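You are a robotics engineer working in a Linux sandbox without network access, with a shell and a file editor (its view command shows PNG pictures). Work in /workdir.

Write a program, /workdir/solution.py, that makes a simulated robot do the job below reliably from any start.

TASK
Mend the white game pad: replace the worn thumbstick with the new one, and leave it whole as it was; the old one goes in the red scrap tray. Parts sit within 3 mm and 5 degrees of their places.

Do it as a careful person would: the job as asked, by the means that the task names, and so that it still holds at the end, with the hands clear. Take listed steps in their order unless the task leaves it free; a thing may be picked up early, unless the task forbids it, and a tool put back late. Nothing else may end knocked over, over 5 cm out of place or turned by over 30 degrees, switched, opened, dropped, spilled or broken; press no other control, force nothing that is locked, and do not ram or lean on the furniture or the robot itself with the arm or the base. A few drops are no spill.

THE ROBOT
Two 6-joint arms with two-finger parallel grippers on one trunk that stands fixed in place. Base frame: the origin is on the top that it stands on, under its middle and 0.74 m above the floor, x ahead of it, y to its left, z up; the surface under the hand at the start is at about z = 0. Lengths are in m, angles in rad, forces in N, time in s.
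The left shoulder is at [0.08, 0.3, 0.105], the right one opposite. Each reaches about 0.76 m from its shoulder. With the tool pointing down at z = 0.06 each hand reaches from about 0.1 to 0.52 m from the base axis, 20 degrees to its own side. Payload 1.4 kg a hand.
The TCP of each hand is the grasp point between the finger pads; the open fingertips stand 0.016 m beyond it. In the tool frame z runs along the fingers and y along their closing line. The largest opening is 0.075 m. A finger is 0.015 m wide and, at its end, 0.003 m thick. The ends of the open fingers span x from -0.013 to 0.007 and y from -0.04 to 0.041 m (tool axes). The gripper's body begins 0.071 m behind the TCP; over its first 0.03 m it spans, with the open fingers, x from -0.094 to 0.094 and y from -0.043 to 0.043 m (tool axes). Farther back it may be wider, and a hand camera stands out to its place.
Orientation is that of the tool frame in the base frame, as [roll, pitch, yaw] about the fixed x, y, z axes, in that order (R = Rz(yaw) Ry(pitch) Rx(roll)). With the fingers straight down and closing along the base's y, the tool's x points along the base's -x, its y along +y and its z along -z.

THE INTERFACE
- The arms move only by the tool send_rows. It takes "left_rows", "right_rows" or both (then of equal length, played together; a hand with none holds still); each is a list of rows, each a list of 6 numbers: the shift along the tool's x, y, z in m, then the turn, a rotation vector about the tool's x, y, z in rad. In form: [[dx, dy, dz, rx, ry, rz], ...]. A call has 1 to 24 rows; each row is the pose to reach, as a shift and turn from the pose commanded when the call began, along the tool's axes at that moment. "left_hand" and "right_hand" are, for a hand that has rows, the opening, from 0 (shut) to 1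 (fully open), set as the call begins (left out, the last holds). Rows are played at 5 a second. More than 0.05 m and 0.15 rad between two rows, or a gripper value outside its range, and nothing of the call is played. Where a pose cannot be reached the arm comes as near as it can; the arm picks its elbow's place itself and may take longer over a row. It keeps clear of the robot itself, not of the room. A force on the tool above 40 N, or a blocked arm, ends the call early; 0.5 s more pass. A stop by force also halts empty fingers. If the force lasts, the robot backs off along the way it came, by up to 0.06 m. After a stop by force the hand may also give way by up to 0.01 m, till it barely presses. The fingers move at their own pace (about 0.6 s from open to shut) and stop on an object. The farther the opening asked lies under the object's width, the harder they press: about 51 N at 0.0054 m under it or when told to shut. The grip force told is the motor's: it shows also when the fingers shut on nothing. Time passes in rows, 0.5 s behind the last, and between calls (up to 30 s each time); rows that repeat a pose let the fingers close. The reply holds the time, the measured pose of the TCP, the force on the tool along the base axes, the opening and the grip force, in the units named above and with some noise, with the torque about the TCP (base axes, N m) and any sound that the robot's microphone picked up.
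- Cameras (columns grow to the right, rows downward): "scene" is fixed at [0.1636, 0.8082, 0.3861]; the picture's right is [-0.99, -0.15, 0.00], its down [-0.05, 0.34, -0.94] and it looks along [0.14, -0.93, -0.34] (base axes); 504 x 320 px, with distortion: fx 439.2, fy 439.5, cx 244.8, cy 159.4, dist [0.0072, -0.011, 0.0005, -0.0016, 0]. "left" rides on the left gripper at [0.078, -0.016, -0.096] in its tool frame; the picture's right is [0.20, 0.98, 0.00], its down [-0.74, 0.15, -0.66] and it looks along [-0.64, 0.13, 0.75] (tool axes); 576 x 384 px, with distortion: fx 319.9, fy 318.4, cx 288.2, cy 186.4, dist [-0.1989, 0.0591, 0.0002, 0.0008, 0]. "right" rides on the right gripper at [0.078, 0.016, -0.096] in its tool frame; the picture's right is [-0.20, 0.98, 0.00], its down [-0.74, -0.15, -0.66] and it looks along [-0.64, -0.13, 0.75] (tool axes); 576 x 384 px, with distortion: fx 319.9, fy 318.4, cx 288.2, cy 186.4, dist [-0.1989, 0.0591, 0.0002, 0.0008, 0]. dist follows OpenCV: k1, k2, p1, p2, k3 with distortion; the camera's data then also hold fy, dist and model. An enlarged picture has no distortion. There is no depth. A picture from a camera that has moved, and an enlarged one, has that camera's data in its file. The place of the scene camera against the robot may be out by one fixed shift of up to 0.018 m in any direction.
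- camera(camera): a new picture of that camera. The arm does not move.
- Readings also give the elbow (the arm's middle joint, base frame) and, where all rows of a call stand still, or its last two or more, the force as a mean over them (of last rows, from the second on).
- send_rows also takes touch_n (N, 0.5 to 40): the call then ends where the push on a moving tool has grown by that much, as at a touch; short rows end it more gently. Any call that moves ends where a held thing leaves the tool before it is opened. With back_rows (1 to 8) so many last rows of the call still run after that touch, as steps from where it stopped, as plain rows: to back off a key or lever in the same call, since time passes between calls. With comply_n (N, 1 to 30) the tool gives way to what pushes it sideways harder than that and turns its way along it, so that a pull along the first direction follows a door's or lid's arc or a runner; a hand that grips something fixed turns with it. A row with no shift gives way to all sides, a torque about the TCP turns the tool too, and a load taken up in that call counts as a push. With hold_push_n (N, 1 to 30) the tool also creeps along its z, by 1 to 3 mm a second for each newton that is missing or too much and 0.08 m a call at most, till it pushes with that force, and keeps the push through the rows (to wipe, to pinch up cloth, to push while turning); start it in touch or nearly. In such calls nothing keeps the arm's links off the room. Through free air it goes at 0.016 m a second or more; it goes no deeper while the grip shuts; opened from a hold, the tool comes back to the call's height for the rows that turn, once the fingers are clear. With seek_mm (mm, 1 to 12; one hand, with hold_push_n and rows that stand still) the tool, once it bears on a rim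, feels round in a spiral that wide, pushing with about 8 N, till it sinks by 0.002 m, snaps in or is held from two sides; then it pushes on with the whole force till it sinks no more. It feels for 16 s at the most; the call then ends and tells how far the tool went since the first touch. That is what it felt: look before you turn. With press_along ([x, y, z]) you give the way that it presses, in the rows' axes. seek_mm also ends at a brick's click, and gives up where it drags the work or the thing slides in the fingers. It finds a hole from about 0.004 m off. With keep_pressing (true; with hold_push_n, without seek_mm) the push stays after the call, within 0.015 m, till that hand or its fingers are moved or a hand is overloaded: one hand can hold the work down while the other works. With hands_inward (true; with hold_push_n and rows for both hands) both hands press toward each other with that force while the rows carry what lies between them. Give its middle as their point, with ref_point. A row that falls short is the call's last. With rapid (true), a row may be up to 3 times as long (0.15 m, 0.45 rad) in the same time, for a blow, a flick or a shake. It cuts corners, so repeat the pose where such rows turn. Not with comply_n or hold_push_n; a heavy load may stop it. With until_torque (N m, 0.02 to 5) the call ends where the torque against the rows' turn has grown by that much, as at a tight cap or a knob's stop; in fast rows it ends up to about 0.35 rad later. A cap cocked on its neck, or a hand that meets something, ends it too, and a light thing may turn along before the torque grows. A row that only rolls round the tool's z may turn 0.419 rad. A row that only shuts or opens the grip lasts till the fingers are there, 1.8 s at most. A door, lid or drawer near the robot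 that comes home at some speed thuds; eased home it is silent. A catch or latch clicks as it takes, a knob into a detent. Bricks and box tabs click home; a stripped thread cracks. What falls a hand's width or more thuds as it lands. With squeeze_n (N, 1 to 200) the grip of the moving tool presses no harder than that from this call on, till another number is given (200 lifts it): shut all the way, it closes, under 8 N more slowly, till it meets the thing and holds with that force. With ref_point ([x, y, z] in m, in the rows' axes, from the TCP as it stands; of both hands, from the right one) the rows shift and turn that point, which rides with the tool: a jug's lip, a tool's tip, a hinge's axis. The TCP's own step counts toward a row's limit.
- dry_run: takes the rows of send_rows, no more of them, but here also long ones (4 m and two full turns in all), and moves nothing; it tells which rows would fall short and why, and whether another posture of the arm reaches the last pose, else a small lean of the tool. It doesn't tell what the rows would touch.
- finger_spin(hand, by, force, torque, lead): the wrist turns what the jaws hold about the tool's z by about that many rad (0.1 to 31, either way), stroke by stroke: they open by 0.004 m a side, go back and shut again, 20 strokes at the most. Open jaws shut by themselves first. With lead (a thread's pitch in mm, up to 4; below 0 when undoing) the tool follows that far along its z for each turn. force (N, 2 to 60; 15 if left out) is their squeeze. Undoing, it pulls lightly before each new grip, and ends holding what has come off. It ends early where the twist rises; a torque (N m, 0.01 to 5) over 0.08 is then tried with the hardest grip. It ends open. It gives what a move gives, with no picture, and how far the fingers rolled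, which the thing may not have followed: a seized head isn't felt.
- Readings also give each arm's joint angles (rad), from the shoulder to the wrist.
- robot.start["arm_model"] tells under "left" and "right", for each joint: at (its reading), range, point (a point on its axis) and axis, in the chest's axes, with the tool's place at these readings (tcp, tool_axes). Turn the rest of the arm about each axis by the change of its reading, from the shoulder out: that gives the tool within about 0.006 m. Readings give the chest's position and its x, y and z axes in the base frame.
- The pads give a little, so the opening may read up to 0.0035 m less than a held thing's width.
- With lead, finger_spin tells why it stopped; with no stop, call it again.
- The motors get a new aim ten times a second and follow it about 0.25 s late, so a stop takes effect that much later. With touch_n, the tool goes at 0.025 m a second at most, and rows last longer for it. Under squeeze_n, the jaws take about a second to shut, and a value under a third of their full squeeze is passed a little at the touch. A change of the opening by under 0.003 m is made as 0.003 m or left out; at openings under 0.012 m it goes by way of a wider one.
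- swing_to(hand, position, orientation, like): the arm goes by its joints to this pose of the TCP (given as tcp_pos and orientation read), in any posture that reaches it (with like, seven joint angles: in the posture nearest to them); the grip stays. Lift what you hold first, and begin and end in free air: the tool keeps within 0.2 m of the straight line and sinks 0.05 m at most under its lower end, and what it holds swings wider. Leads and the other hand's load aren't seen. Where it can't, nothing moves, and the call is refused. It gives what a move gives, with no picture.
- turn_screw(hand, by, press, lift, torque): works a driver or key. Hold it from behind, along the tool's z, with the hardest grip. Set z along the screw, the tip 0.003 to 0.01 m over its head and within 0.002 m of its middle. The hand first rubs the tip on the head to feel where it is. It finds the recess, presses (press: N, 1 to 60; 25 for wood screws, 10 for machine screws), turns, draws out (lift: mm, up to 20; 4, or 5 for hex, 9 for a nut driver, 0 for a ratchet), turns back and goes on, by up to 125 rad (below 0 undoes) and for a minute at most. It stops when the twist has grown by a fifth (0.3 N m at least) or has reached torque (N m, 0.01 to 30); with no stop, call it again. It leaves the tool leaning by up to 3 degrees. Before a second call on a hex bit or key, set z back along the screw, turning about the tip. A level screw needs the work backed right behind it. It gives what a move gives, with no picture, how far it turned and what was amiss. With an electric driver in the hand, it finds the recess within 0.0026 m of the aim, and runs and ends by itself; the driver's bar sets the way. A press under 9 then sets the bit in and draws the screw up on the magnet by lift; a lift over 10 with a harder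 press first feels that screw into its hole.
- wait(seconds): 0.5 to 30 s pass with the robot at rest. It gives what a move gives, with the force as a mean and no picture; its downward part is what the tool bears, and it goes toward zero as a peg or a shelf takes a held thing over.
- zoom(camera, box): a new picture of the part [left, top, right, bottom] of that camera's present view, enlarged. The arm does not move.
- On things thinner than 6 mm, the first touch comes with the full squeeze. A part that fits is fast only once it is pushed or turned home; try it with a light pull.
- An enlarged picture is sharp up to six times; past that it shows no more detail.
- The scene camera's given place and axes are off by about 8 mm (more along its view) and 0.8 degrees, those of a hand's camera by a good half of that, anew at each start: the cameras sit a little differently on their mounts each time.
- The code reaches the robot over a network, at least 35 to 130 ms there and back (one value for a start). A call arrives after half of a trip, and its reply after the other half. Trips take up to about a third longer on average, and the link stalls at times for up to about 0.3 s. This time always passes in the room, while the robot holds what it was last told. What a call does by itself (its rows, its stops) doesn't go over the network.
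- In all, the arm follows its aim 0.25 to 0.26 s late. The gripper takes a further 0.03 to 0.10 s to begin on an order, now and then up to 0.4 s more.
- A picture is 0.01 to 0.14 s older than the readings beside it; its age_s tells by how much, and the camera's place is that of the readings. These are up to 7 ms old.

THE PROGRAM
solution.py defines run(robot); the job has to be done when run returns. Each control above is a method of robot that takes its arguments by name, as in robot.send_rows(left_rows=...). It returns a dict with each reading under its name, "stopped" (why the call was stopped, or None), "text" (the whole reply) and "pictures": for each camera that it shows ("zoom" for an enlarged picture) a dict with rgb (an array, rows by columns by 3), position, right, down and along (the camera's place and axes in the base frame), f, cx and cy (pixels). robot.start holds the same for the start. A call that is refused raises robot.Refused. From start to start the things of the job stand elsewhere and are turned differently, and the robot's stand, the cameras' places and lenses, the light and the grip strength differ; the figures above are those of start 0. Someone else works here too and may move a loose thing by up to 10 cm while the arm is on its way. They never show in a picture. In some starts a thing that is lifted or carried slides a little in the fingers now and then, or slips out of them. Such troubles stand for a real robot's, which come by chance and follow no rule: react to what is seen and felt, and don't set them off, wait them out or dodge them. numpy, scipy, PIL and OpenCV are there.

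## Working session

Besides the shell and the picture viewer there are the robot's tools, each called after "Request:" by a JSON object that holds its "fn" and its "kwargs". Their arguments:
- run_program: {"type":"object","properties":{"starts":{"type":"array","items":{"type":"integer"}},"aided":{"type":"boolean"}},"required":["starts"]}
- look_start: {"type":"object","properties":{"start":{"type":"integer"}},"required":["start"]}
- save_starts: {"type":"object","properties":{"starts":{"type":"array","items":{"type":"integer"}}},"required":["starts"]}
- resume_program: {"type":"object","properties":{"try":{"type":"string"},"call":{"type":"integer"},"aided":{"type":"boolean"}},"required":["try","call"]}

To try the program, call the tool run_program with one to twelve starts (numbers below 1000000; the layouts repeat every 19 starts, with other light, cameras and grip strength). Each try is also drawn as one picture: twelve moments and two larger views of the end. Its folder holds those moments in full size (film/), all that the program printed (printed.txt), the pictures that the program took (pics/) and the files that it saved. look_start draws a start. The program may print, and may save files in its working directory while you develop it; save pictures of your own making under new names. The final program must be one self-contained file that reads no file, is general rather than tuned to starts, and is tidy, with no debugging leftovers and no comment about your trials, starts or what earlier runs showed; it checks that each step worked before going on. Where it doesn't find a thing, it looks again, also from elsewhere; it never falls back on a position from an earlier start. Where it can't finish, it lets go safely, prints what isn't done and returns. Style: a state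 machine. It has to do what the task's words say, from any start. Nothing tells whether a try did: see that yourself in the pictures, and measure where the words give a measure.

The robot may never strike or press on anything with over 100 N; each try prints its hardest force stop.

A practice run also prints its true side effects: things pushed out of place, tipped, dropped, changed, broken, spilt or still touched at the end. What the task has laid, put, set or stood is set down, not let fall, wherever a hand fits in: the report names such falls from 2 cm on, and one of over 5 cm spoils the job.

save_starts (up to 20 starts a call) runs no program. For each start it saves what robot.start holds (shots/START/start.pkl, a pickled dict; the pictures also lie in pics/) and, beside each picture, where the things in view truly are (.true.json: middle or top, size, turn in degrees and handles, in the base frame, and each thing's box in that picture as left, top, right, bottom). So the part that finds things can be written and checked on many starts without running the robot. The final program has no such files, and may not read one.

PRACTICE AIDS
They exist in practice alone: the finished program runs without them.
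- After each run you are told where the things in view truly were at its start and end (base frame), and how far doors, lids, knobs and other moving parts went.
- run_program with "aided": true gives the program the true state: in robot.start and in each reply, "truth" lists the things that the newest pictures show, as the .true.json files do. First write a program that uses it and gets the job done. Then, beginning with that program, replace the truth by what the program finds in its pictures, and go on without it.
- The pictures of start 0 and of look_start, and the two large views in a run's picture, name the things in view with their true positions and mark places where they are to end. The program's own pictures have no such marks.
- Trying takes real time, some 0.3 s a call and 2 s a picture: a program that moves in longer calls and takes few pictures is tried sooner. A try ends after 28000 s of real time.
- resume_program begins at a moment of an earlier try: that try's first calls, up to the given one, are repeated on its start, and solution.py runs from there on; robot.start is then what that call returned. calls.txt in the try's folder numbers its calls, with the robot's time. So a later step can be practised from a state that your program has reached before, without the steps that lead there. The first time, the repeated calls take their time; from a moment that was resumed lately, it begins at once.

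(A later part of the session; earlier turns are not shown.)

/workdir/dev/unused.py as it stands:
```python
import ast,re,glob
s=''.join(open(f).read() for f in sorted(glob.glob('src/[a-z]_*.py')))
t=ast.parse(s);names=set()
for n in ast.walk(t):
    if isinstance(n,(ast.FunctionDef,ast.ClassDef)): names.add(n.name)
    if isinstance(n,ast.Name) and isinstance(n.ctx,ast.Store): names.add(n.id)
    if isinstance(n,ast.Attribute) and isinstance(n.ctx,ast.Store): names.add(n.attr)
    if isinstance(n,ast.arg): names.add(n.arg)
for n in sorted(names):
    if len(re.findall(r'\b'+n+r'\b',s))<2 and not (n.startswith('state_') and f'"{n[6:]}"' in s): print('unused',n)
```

```bash
cd /workdir && sed -n 331,641p src/g_job.py; cat dev/harness.py | head -130; cat dev/common.py
```

```text
    def creep_to(self, height):
        """Raises the carried part gently to a height over its seat; how far aside it is there."""
        self.arm.creep_up(height - self.carried_off_seat()[2, 3])
        return self.carried_off_seat()[:2, 3]

    def state_thread(self):
        """The bracket's holes are barely wider than the caps of the loose sticks, which must not ride up on it."""
        arm, nudge = self.arm, np.zeros(2)
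        sticks = [stick for stick in (WORN, SOUND, NEW) if stick in self.fitted]
        arm.go(self.over_seat(13), step=4)
        for attempt in range(8):
            self.line_up(STICK_CAPS, -GAP - 2, 0.5, nudge)
            stray = self.creep_to(STICK_CAPS - 1)
            if np.linalg.norm(stray) < 1.0 + 0.1 * attempt:
                self.creep_to(STICK_CAPS + 4)
                self.measure()
                heights = np.array([self.off_seat(arm, stick)[1] for stick in sticks])
                if np.all((heights < 2.5) | (np.isinf(heights) & (attempt > 1))):
                    self.creep_to(BRACKET.entries[0][0] + 3)
                    return "lift"
            nudge -= 0.5 * stray
            arm.dip(self.carried_off_seat()[2, 3] - 13)
        raise Trouble("the stick bracket does not come off past the thumbsticks")

    # ---- putting it down ----

    def state_carry(self):
        part, arm = self.part, self.arm
        self.travel(arm, self.target @ inv(self.in_hand))
        made_out = self.check_grip()
        if self.last_leg and self.goal in (IN_TRAY, ON_SEAT):
            thing, before = TRAY if self.goal == IN_TRAY else PAD, self.goal_poses()[0]
            seen = self.glance(arm, thing)
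            if not seen and not self.peer_at(thing):
                self.seek(thing)
            self.target = self.goal_poses()[0] @ inv(before) @ self.target
            if thing is PAD and self.pad_astray():
                return "unload"
            if not seen:
                self.troubles += 1  # so as not to go to and fro for ever
                return "carry"
        if not (self.last_leg and self.goal == ON_SEAT):
            return "set_down"
        if not made_out:
            self.measure()
        if apply(inv(self.in_hand), FINGER_LENGTH * UP)[2] > part.high[2] - 3.5:
            raise Trouble(f"the {part.name} has slid to the very fingertips")
        self.follow(arm, PAD)
        return "fit"

    def state_set_down(self):
        part, arm = self.part, self.arm
        target = self.target @ inv(self.in_hand)
        arm.go(pose((*target[:2, 3], arm.tool[2, 3]), target[:3, :3]), shifted(target, 6 * UP), step=12)
        arm.touch_down()
        self.last_seen = arm.tool @ self.in_hand
        self.let_go(WIDER)
        if tilt_of(self.target) > 0.1:
            return "locate"
        self.places[part] = levelled(self.last_seen, TRAY_FLOOR if self.last_leg and self.goal == IN_TRAY else 0)
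        self.follow(arm, part, 8)
        if part is PAD and self.fast < self.push_fits():
            return "refasten"
        return "next" if self.last_leg else "plan"

    def let_go(self, wider=0):
        """Opens the fingers and draws them back clear of the part."""
        arm, top = self.holder, apply(self.in_hand, self.carried.corners())[:, 2].min()
        arm.grip(self.opening + wider)
        self.holder = self.carried = None
        arm.go(arm.tool @ pose(-max(FINGER_LENGTH + 10 - top, 20) * UP), step=10)

    def line_up(self, height, gap, run_up=1.0, nudge=(0, 0)):
        """Brings the part to `gap` over a height, so that a dip takes it through that height dead centre."""
        part, arm = self.part, self.arm
        checked = False
        for attempt in range(24):
            target = self.over_seat(height, nudge)
            above = arm.tool[2, 3] - target[2, 3]
            through = arm.chain.forward(arm.dipped(arm.links, above))
            miss = twist(inv(target @ self.in_hand) @ through @ self.in_hand)
            stray = np.hypot(*miss[:2]) + 0.5 * part.high[0] * abs(miss[5])
            if stray < 0.5 + 0.03 * attempt and np.abs(miss[3:]).max() < 0.03 and abs(above - gap) < 2.5:
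                if checked:
                    return
                self.measure()
                checked = True
            else:
                lead_in = None
                if above > gap + 16:
                    lead_in = arm.route(shifted(target, above * UP), shifted(target, (gap + 14) * UP), step=8)
                arm.land(arm.dipped(arm.nearly(target), -gap), run_up, lead_in)
                checked = False
        raise Trouble(f"the {part.name} does not line up with its seat")

    def state_fit(self):
        """Lowers the part past one post or socket after the other; where it catches, it is lined up anew."""
        part, arm = self.part, self.arm
        height = np.inf
        for top, past in part.entries:
            for attempt, nudge in enumerate(NUDGES):
                if height < past:
                    break
                self.line_up(top - 2, GAP + 2, 1.0 if (top, past) == part.entries[0] else 0.5, nudge)
                arm.dip(GAP + top - past + 5.5)
                height = self.measure() - 0.3 * attempt
                if height >= past:
                    arm.dip(height - top - GAP)
            if height >= past:
                raise Trouble(f"the {part.name} does not slip into place")
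        return "release"

    def state_release(self):
        self.arm.strain(self.arm.links, (-2, -4, -4, 0))
        self.let_go()
        self.fitted.append(self.part)
        return "inspect"

    def state_inspect(self):
        part, arm = self.part, self.arm
        self.follow(arm, PAD)
        off = self.off_seat(arm, part)
        if self.is_snapped(part):
            if np.isfinite(off[0]) and np.any(off > SEATED):
                self.steps.insert(0, (part, ASIDE))
                raise Trouble(f"the {part.name} has snapped in askew")
            return "next"
        if np.any(off > SEATED + (0, 1.2 * bool(part.hold), 0)):
            raise Trouble(f"the {part.name} is not on its seat")
        return "press" if part.hold else "next"

    def looks_seated(self, part):
        """Looks from above whether a fitted part is on its seat."""
        self.make_way_for(self.left)
        self.travel(self.left, self.place_of(part) @ part.grasp, opening=60)
        self.glance(self.left, PAD)
        return np.all(self.off_seat(self.left, part) < SEATED + (0, 1.2 * bool(part.hold), 0))

    def state_review(self):
        """A stick that has left its socket is fitted anew; the bracket comes off for that."""
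        stick = self.part
        if self.looks_seated(stick):
            return "next"
        parts = [BRACKET, stick] if BRACKET in self.fitted else [stick]
        self.steps[:0] = [(part, ASIDE) for part in parts] + [(part, ON_SEAT) for part in parts[::-1]]
        raise Trouble(f"the {stick.name} is not on its seat")

    def state_press(self):
        """Presses the part just fitted, and then any other that may have come loose, until all have snapped."""
        others = [part for part in (PLATE, CROSS) if part in self.fitted and part is not self.part]
        for part in [self.part] * 2 + others + [self.part]:
            self.press_home(part)
            if self.fast >= self.push_fits():
                self.fast = self.push_fits()
                return "inspect"
        if self.troubles:
            print(f"No snap was heard from the {self.part.name}.")
            self.fast = self.push_fits()
        raise Trouble(f"the {self.part.name} does not snap home")

    def state_refasten(self):
        """Something has popped loose while the pad was in the fingers."""
        for part in (PLATE, CROSS, DISC) * 2 if PLATE in self.fitted else (CAP,):
            if part in self.fitted and self.fast < self.push_fits():
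                self.press_home(part)
        if self.fast < self.push_fits():
            print("A pop was heard from the game pad, and no snap when its parts were pressed.")
            self.fast = self.push_fits()
        return "next" if self.last_leg else "plan"

    def press_home(self, part):
        """A push fit goes home under the shut fingertips, which leave it free to sit straight."""
        arm, before = self.arm, self.fast
        tip = self.seats[part] @ pointing_down((0, 0, part.high[2] + FINGER_LENGTH), part.push_yaw)
        arm.go(shifted(self.places[PAD] @ tip, 20 * UP))
        arm.grip(0)
        if arm.width > 4:
            raise Trouble("the fingers do not shut")
        arm.dip(self.poise(arm, tip, 3, 1.6) + 3)
        links = arm.links
        for force in range(6, 35, 4):
            arm.strain(links, (2 - force, -force, -force))
            if self.fast > before:
                break
        arm.strain(links, np.linspace(-force, 0, 7))
        arm.go(shifted(arm.tool, 25 * UP), step=10)
        arm.grip(part.opening)

    def state_next(self):
        part, goal = self.steps.pop(0)
        print(f"Done: {part.name} {goal}")
        self.states, self.troubles, self.fast = 0, 0, self.push_fits()
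        return "plan"

    # ---- setting things right ----

    def free_hand(self):
        """Opens the working hand and raises it."""
        arm, self.holder, self.carried = self.arm, None, None
        arm.grip(max(self.opening, arm.width))
        arm.go(shifted(arm.tool, max(95 - arm.tool[2, 3], 5) * UP), step=10)

    def state_recover(self):
        """Frees the hands, unless one still has the part."""
        for arm in (self.left, self.right):
            arm.sag, arm.friction = arm.sag / 2, (arm.friction + FRICTION) / 2
        if not self.steps or self.arm is None:
            return "survey" if self.steps else "finish"
        part = self.part
        if self.holder:
            self.last_seen = self.arm.tool @ self.in_hand
        elif part in self.fitted or part in self.places:
            self.last_seen = self.place_of(part)
        if self.holder and self.grips(self.holder) and not self.rests_on_seat():
            self.let_pad_go()
            return "unload"
        self.free_hand()
        self.let_pad_go()
        if self.goal == CHECKED:
            return "plan"
        return "locate" if self.over_pad(self.last_seen[:3, 3], 20) else "take_stock"

    def state_take_stock(self):
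        """What was in the way may have been another loose part, moved from its place."""
        arm = self.left
        for thing, place in list(self.places.items()):
            if thing not in (self.part, PAD, TRAY, WORN) and distance(place, self.last_seen)[0] < 170:
                self.make_way_for(arm)
                self.travel(arm, place @ thing.grasp, opening=75)
                if not self.glance(arm, thing) and not self.hunt(thing, place):
                    self.places[thing] = place
        return "locate"

    def rests_on_seat(self):
        """Whether the part in the fingers is so near its seat that it can be let go there."""
        if self.part is PAD or self.target is None:
            return False
        off, snapped = self.carried_off_seat(), self.fast > self.push_fits()
        return np.linalg.norm(off[:3, 3]) < (12 if snapped else 3) and (snapped or tilt_of(off) < 0.1)

    def check_sticks_first(self):
        """A bracket that has gone wrong on its way on may have moved the sticks."""
        if self.steps[0] == (BRACKET, ON_SEAT):
            self.steps[:0] = [(BRACKET, ASIDE)] + STICK_CHECKS

    def state_unload(self):
        """The part in the fingers is laid in the open, to be gripped anew."""
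        part, arm, grasp = self.part, self.arm, inv(self.in_hand)
        frame = arm.tool @ self.in_hand
        self.check_sticks_first()
        yaws = yaw_of(frame) + np.array([0, 0.6, -0.6, 1.2, -1.2, 1.8, -1.8, 2.5, -2.5])
        spots = map(self.righted, itertools.islice(self.free_spots(part, part.spot or frame[:2, 3], yaws), 1500))
        self.target = next((spot for spot in spots if arm.reaches(spot @ grasp, 0.12)
                            and self.hand_fits(part, shifted(spot, UP), grasp, self.width)), None)
        self.last_leg = False
        if self.target is None:
            raise Trouble(f"there is no room to set the {part.name} down")
        if part is PAD:
            return "carry"
        off = self.carried_off_seat()[:3, 3]
        return "lift" if np.hypot(*off[:2]) < 7 and off[2] < part.entries[0][0] - 2 else "carry"

    def state_locate(self):
        """Looks for the part on its seat, near where it was, and all over."""
        part, near = self.part, self.last_seen
        if part is not PAD and self.over_pad(near[:3, 3], 20):
            self.forget(part)
            self.fitted += [part] * (part not in self.fitted)
            if self.is_snapped(part) or self.looks_seated(part):
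                self.arm = self.left
                workable = self.is_snapped(part) or not self.pad_astray()
                return "inspect" if self.goal == ON_SEAT and workable else "plan"
            self.fitted.remove(part)
        self.check_sticks_first()
        searches = [lambda: self.hunt(part, near)]
        if part is not PAD:
            likely = (0.6, 0.8, SURE_MATCH) if part.long else (PI, PI, CLEAR_MATCH)  # turn, tilt, and match wanted
            searches.append(lambda: self.look_around(part, near, *likely))
            # What was handled has most likely fallen nearby; the searches take turns, in case one is deceived.
            if (self.handled or self.over_pad(near[:3, 3], 20)) == (self.troubles not in (2, 4)):
                searches.reverse()
            searches.append(lambda: self.look_around(part, near, PI, PI, SURE_MATCH))
        if any(search() for search in searches):
            return "plan"
        raise Trouble(f"the {part.name} is nowhere to be seen")

    # ---- ending ----

    def state_finish(self):
        self.rest(self.right)
        self.rest(self.left)
        print("The game pad is mended.")

    def state_give_up(self):
        """Sets down what is held, takes the hands away, and tells what is left to do."""
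        actions = [self.let_pad_go]
        if self.holder:
            actions.append(lambda: self.holder.touch_down(16))
        if self.arm:
            actions.append(self.free_hand)
        for action in actions + [lambda: self.rest(self.right), lambda: self.rest(self.left)]:
            try:
                action()
            except Trouble as trouble:
                print(f"While giving up: {trouble}")
        for part, goal in self.steps:
            print(f"Not done: {part.name} {goal}")


def run(robot):
    Mender(robot).run()
# ---------------- development harness (not part of the final program) ----------------
import os
PARTS={p.name:p for p in (CROSS,DISC,PLATE,CAP,BRACKET,WORN,SOUND,NEW,PAD,TRAY)}
REC=[];LOG=open('log.txt','w')
def log(*a): print(*a,file=LOG,flush=True)
class Counted:
    def __init__(s,r): s.r=r;s.n=0;s.start=r.start;s.Refused=r.Refused;s.last=r.start;s.truth=r.start.get('truth')
    def __getattr__(s,k):
        f=getattr(s.r,k)
        def g(**kw):
            s.n+=1;r=f(**kw)
            if 'time' in r: s.last=r
            if 'truth' in r: s.truth=r['truth']
            h=[x for x in r['text'].split('\n') if x.startswith('heard') or 'reach' in x]
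            if h or r.get('stopped'): log('     call',s.n,k,h,r.get('stopped'))
            return r
        return g
class Pk(pickle.Pickler):
    def persistent_id(s,o):
        if isinstance(o,Part): return ('part',o.name)
        if isinstance(o,Arm): return ('arm',o.side)
class Up(pickle.Unpickler):
    def persistent_load(s,i): return PARTS[i[1]] if i[0]=='part' else getattr(s.m,i[1])
def save(m,state):
    n=m.left.robot.n
    arms={a.side:{k:(v.__dict__ if k=='chain' else v) for k,v in a.__dict__.items() if k not in('robot','listener')} for a in (m.left,m.right)}
    with open('ck.pkl','ab') as f: Pk(f).dump((n,state,arms,m.__dict__))
def load(robot,run,call):
    m=Mender.__new__(Mender);m.left=Arm.__new__(Arm);m.right=Arm.__new__(Arm);m.left.side='left';m.right.side='right';got=None
    f=open(f'/workdir/runs/{run}/ck.pkl','rb')
    while got is None:
        u=Up(f);u.m=m;c=u.load()
        if c[0]==call: got=c
    n,state,arms,d=got;m.__dict__.update(dict(askew=set(),states=0,handled=False,**(dict(width=d['steps'][0][0].width,opening=d['steps'][0][0].opening))));m.__dict__.update(d);robot.n=n
    for a in (m.left,m.right):
        a.__dict__.update(arms[a.side]);a.robot=robot;a.listener=m.listen;a.chain=Chain.__new__(Chain);a.chain.__dict__.update(arms[a.side]['chain'])
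    return m,state
def wrap_(cls,name,after=None,before=None):
    f=getattr(cls,name)
    def g(s,*a,**k):
        if before: before(s,*a,**k)
        r=f(s,*a,**k)
        if after: after(s,r,*a,**k)
        return r
    setattr(cls,name,g)
T0=time.time()
for _n in [n for n in dir(Mender) if n.startswith('state_')]:
    def _b(s,_n=_n):
        save(s,_n[6:]);log('[%d] %s'%(s.left.robot.n,_n[6:].upper()),(s.part.name,s.goal) if s.steps else '','t=%.0f real=%.0f'%(s.left.robot.last['time'],time.time()-T0))
    wrap_(Mender,_n,before=_b)
def _pic(s,v,*a,**k):
    v.rec=dict(n=s.robot.n,side=s.side,jpg=cv2.imencode('.jpg',v.rgb,[1,97])[1],v={k:([b.points for b in x] if k=='cover' else x) for k,x in v.__dict__.items() if k not in('rgb','image')},tool=s.tool,mount=s.mount,width=s.width,fits=[],truth=s.robot.truth)
    REC.append(v.rec)
wrap_(Arm,'picture',_pic)
def _match(s,fit,view,part,guess,*a):
    view.rec['fits'].append(dict(part=part.name,frame=fit.frame,guess=guess,score=fit.score,fitted=[p.name for p in s.fitted],carried=s.carried and s.carried.name,in_hand=s.in_hand,places={p.name:f for p,f in s.places.items()},seats={p.name:f for p,f in s.seats.items()}))
    log('   #%d'%view.rec['n'],view.rec['side'][0],part.name.split()[-1],'%.2f'%fit.score,'len %d'%(100*fit.share),'d',tw(inv(guess)@fit.frame).round(1))
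wrap_(Bench,'match',_match)
wrap_(Arm,'calibrate',lambda s,f:log('   calib #%d'%s.robot.n,s.side,'%.2f'%LASTBEST[0].score,tw(LASTBEST[0].frame).round(1)))
LASTBEST=[None];_best=best
def best(f):
    LASTBEST[0]=_best(f);return LASTBEST[0]
def _go(s,r,*t,**k):
    d=s.tool[:3,3]-t[-1][:3,3]
    GO.append((s.robot.n,s.side,d,t[-1][:3,3],s.sag,s.friction))
    if np.abs(d).max()>6: log('   go',s.side,d.round(1))
GO=[];PL=[]
wrap_(Arm,'go',_go)
wrap_(Arm,'follow',lambda s,r,path,*a:PL.append((s.robot.n,s.side,len(path),r,s.aim,s.joints,path[-1]-s.links)))
def _cg(s,r): log('   INHAND',s.carried.name.split()[-1],'%.2f'%LASTFIT[0].score,tw(inv(s._ih)@s.in_hand).round(1))
wrap_(Bench,'check_grip',_cg,lambda s:setattr(s,'_ih',s.in_hand))
LASTFIT=[None];_refine=refine
def refine(*a,**k):
    LASTFIT[0]=_refine(*a,**k);return LASTFIT[0]
def _F(s): return np.array(s.robot.last[s.side+'_contact_force'])
wrap_(Arm,'land',lambda s,r,links,*a,**k:log('   land',tw(inv(s.chain.forward(links))@s.tool).round(1),'lead',((s.sag-np.sign(RUN_UP)*s.friction)*1000).round()))
wrap_(Arm,'dip',lambda s,r,d:log('   dip',round(d,1),'z %.1f'%s.tool[2,3],_F(s)),lambda s,d:log('   from z %.1f'%s.tool[2,3]))
wrap_(Arm,'strain',lambda s,r,l,f:log('   strain',s.side,np.round(f[-1],1),tw(inv(s.chain.forward(l))@s.tool).round(1),_F(s)))
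wrap_(Arm,'grip',lambda s,r,*a:log('   grip',a,'w %.1f'%s.width))
wrap_(Mender,'measure',lambda s,r:log('   MEASURE',tw(s.carried_off_seat()).round(1)))
wrap_(Bench,'off_seat',lambda s,r,arm,p:log('   OFF',p.name,(r*(1,1,57.3)).round(1)))
wrap_(Mender,'state_plan_pinch',lambda s,r:log('   pinch',s.arm.side,'part',fl(s.places[s.part]).round(1),'grasp',s.grasp[:3,3].round(1),'lean %.0f %.0f'%(lean_of(s.places[s.part]@s.grasp)/DEG,lean_of(s.grasp)/DEG),s.width,s.opening))
wrap_(Mender,'state_unload',lambda s,r:log('   unload to',fl(s.target).round(1),r))
def _po(s,r,view,part,*a):
    for f in r[:1]: view.rec['fits'].append(dict(part=part.name,frame=f.frame,guess=f.frame,score=f.score,fitted=[p.name for p in s.fitted],carried=None,in_hand=s.in_hand,places={p.name:f for p,f in s.places.items()},seats={p.name:f for p,f in s.seats.items()}))
    log('   PORE #%d'%view.rec['n'],*['%.2f %s'%(f.proof,fl(f.frame).round(1)) for f in r[:3]])
wrap_(Bench,"trace_askew",lambda s,r,part,g,*a:log("   ASKEW #%d %.2f"%(s.left.robot.n,r.proof),fl(r.frame).round(1),"d",tw(inv(g)@r.frame).round(1)))
wrap_(Bench,'pore_over',_po)
wrap_(Mender,'state_plan',lambda s,r:r in('find','steady') and log('   way',s.arm.side,fl(s.place_of(s.part)).round(),'->',fl(s.target).round(),s.last_leg))
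_print=print
def print(*a,**k):
    _print(*a,**k)
    if 'file' not in k: _print('PRINT',*a,file=LOG,flush=True)
def run(robot):
    robot=Counted(robot)
    try:
        if 'RESUME' in globals():
            def when(r): return next(float(l.split()[1]) for l in open(f'/workdir/runs/{r[0]}/calls.txt') if l.split()[0]==str(r[1]))
            r=min(RESUME,key=lambda r:abs(when(r)-robot.start['time']));log('resumed',r)
            m,state=load(robot,*r)
            if 'main' in globals(): main(m,state)
            else: m.run(state)
        elif 'main' in globals(): main(robot)
        else: Mender(robot).run()
    finally: pickle.dump(REC,open('rec.pkl','wb'));pickle.dump((GO,PL),open('go.pkl','wb'))
wrap_(Arm,'creep_up',lambda s,r,d:log('   creep',round(d,1),'z %.1f'%s.tool[2,3],MM[0] and tw(MM[0].carried_off_seat()).round(1)))
MM=[None];wrap_(Mender,'run',before=lambda s,*a:MM.__setitem__(0,s))
import pickle,time
np.set_printoptions(precision=2,suppress=True,linewidth=200)
COL=[(255,0,255),(255,0,0),(0,255,0),(255,128,0),(0,0,255),(255,255,0),(0,255,255),(255,255,255),(0,255,255)]
def draw(view,items,k=1):
    im=cv2.resize(view.rgb,None,fx=k,fy=k,interpolation=cv2.INTER_CUBIC)
    for it in items:
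        t=Trace(view,*it)
        for p,l in zip(t.pixels,t.looks): cv2.circle(im,tuple(int(x) for x in np.round(((p+0.5)*k-0.5)*16)),int(8*k) if k>1 else 10,COL[l],-1,cv2.LINE_AA,4)
    return im
def grid(ims,out,cols=3):
    h=max(i.shape[0] for i in ims);w=max(i.shape[1] for i in ims)
    W=np.zeros((h*((len(ims)+cols-1)//cols),w*min(cols,len(ims)),3),np.uint8)
    for i,m in enumerate(ims): W[h*(i//cols):h*(i//cols)+m.shape[0],w*(i%cols):w*(i%cols)+m.shape[1]]=m
    cv2.imwrite(out,W[...,::-1])
def truth(r,name):
    t=r['truth']
    if isinstance(t,dict): t=t['things']
    return [x for x in t if x['name']==name and 'centre' in x]
def tw(F): return twist(F)*[1,1,1,57.3,57.3,57.3]
def fl(F): return np.r_[F[:3,3],yaw_of(F)/DEG,tilt_of(F)/DEG]
```

```bash
cd /workdir && rm -rf dev/src_ctx10 && cp -r src dev/src_ctx10 && cat src/[a-z]_*.py > solution.py && python3 -m py_compile solution.py && wc solution.py && python3 dev/unused.py; grep -n -i -E "open\(|pickle|truth|debug|trial|start [0-9]|TODO|import os" solution.py; awk 'length>120' solution.py | wc -l; md5sum solution.py; cp solution.py dev/final_a.py
```

```text
  2117  12983 106240 solution.py
unused __add__
0
0ad07b789ba5f2456143189434eac9b2  solution.py
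```

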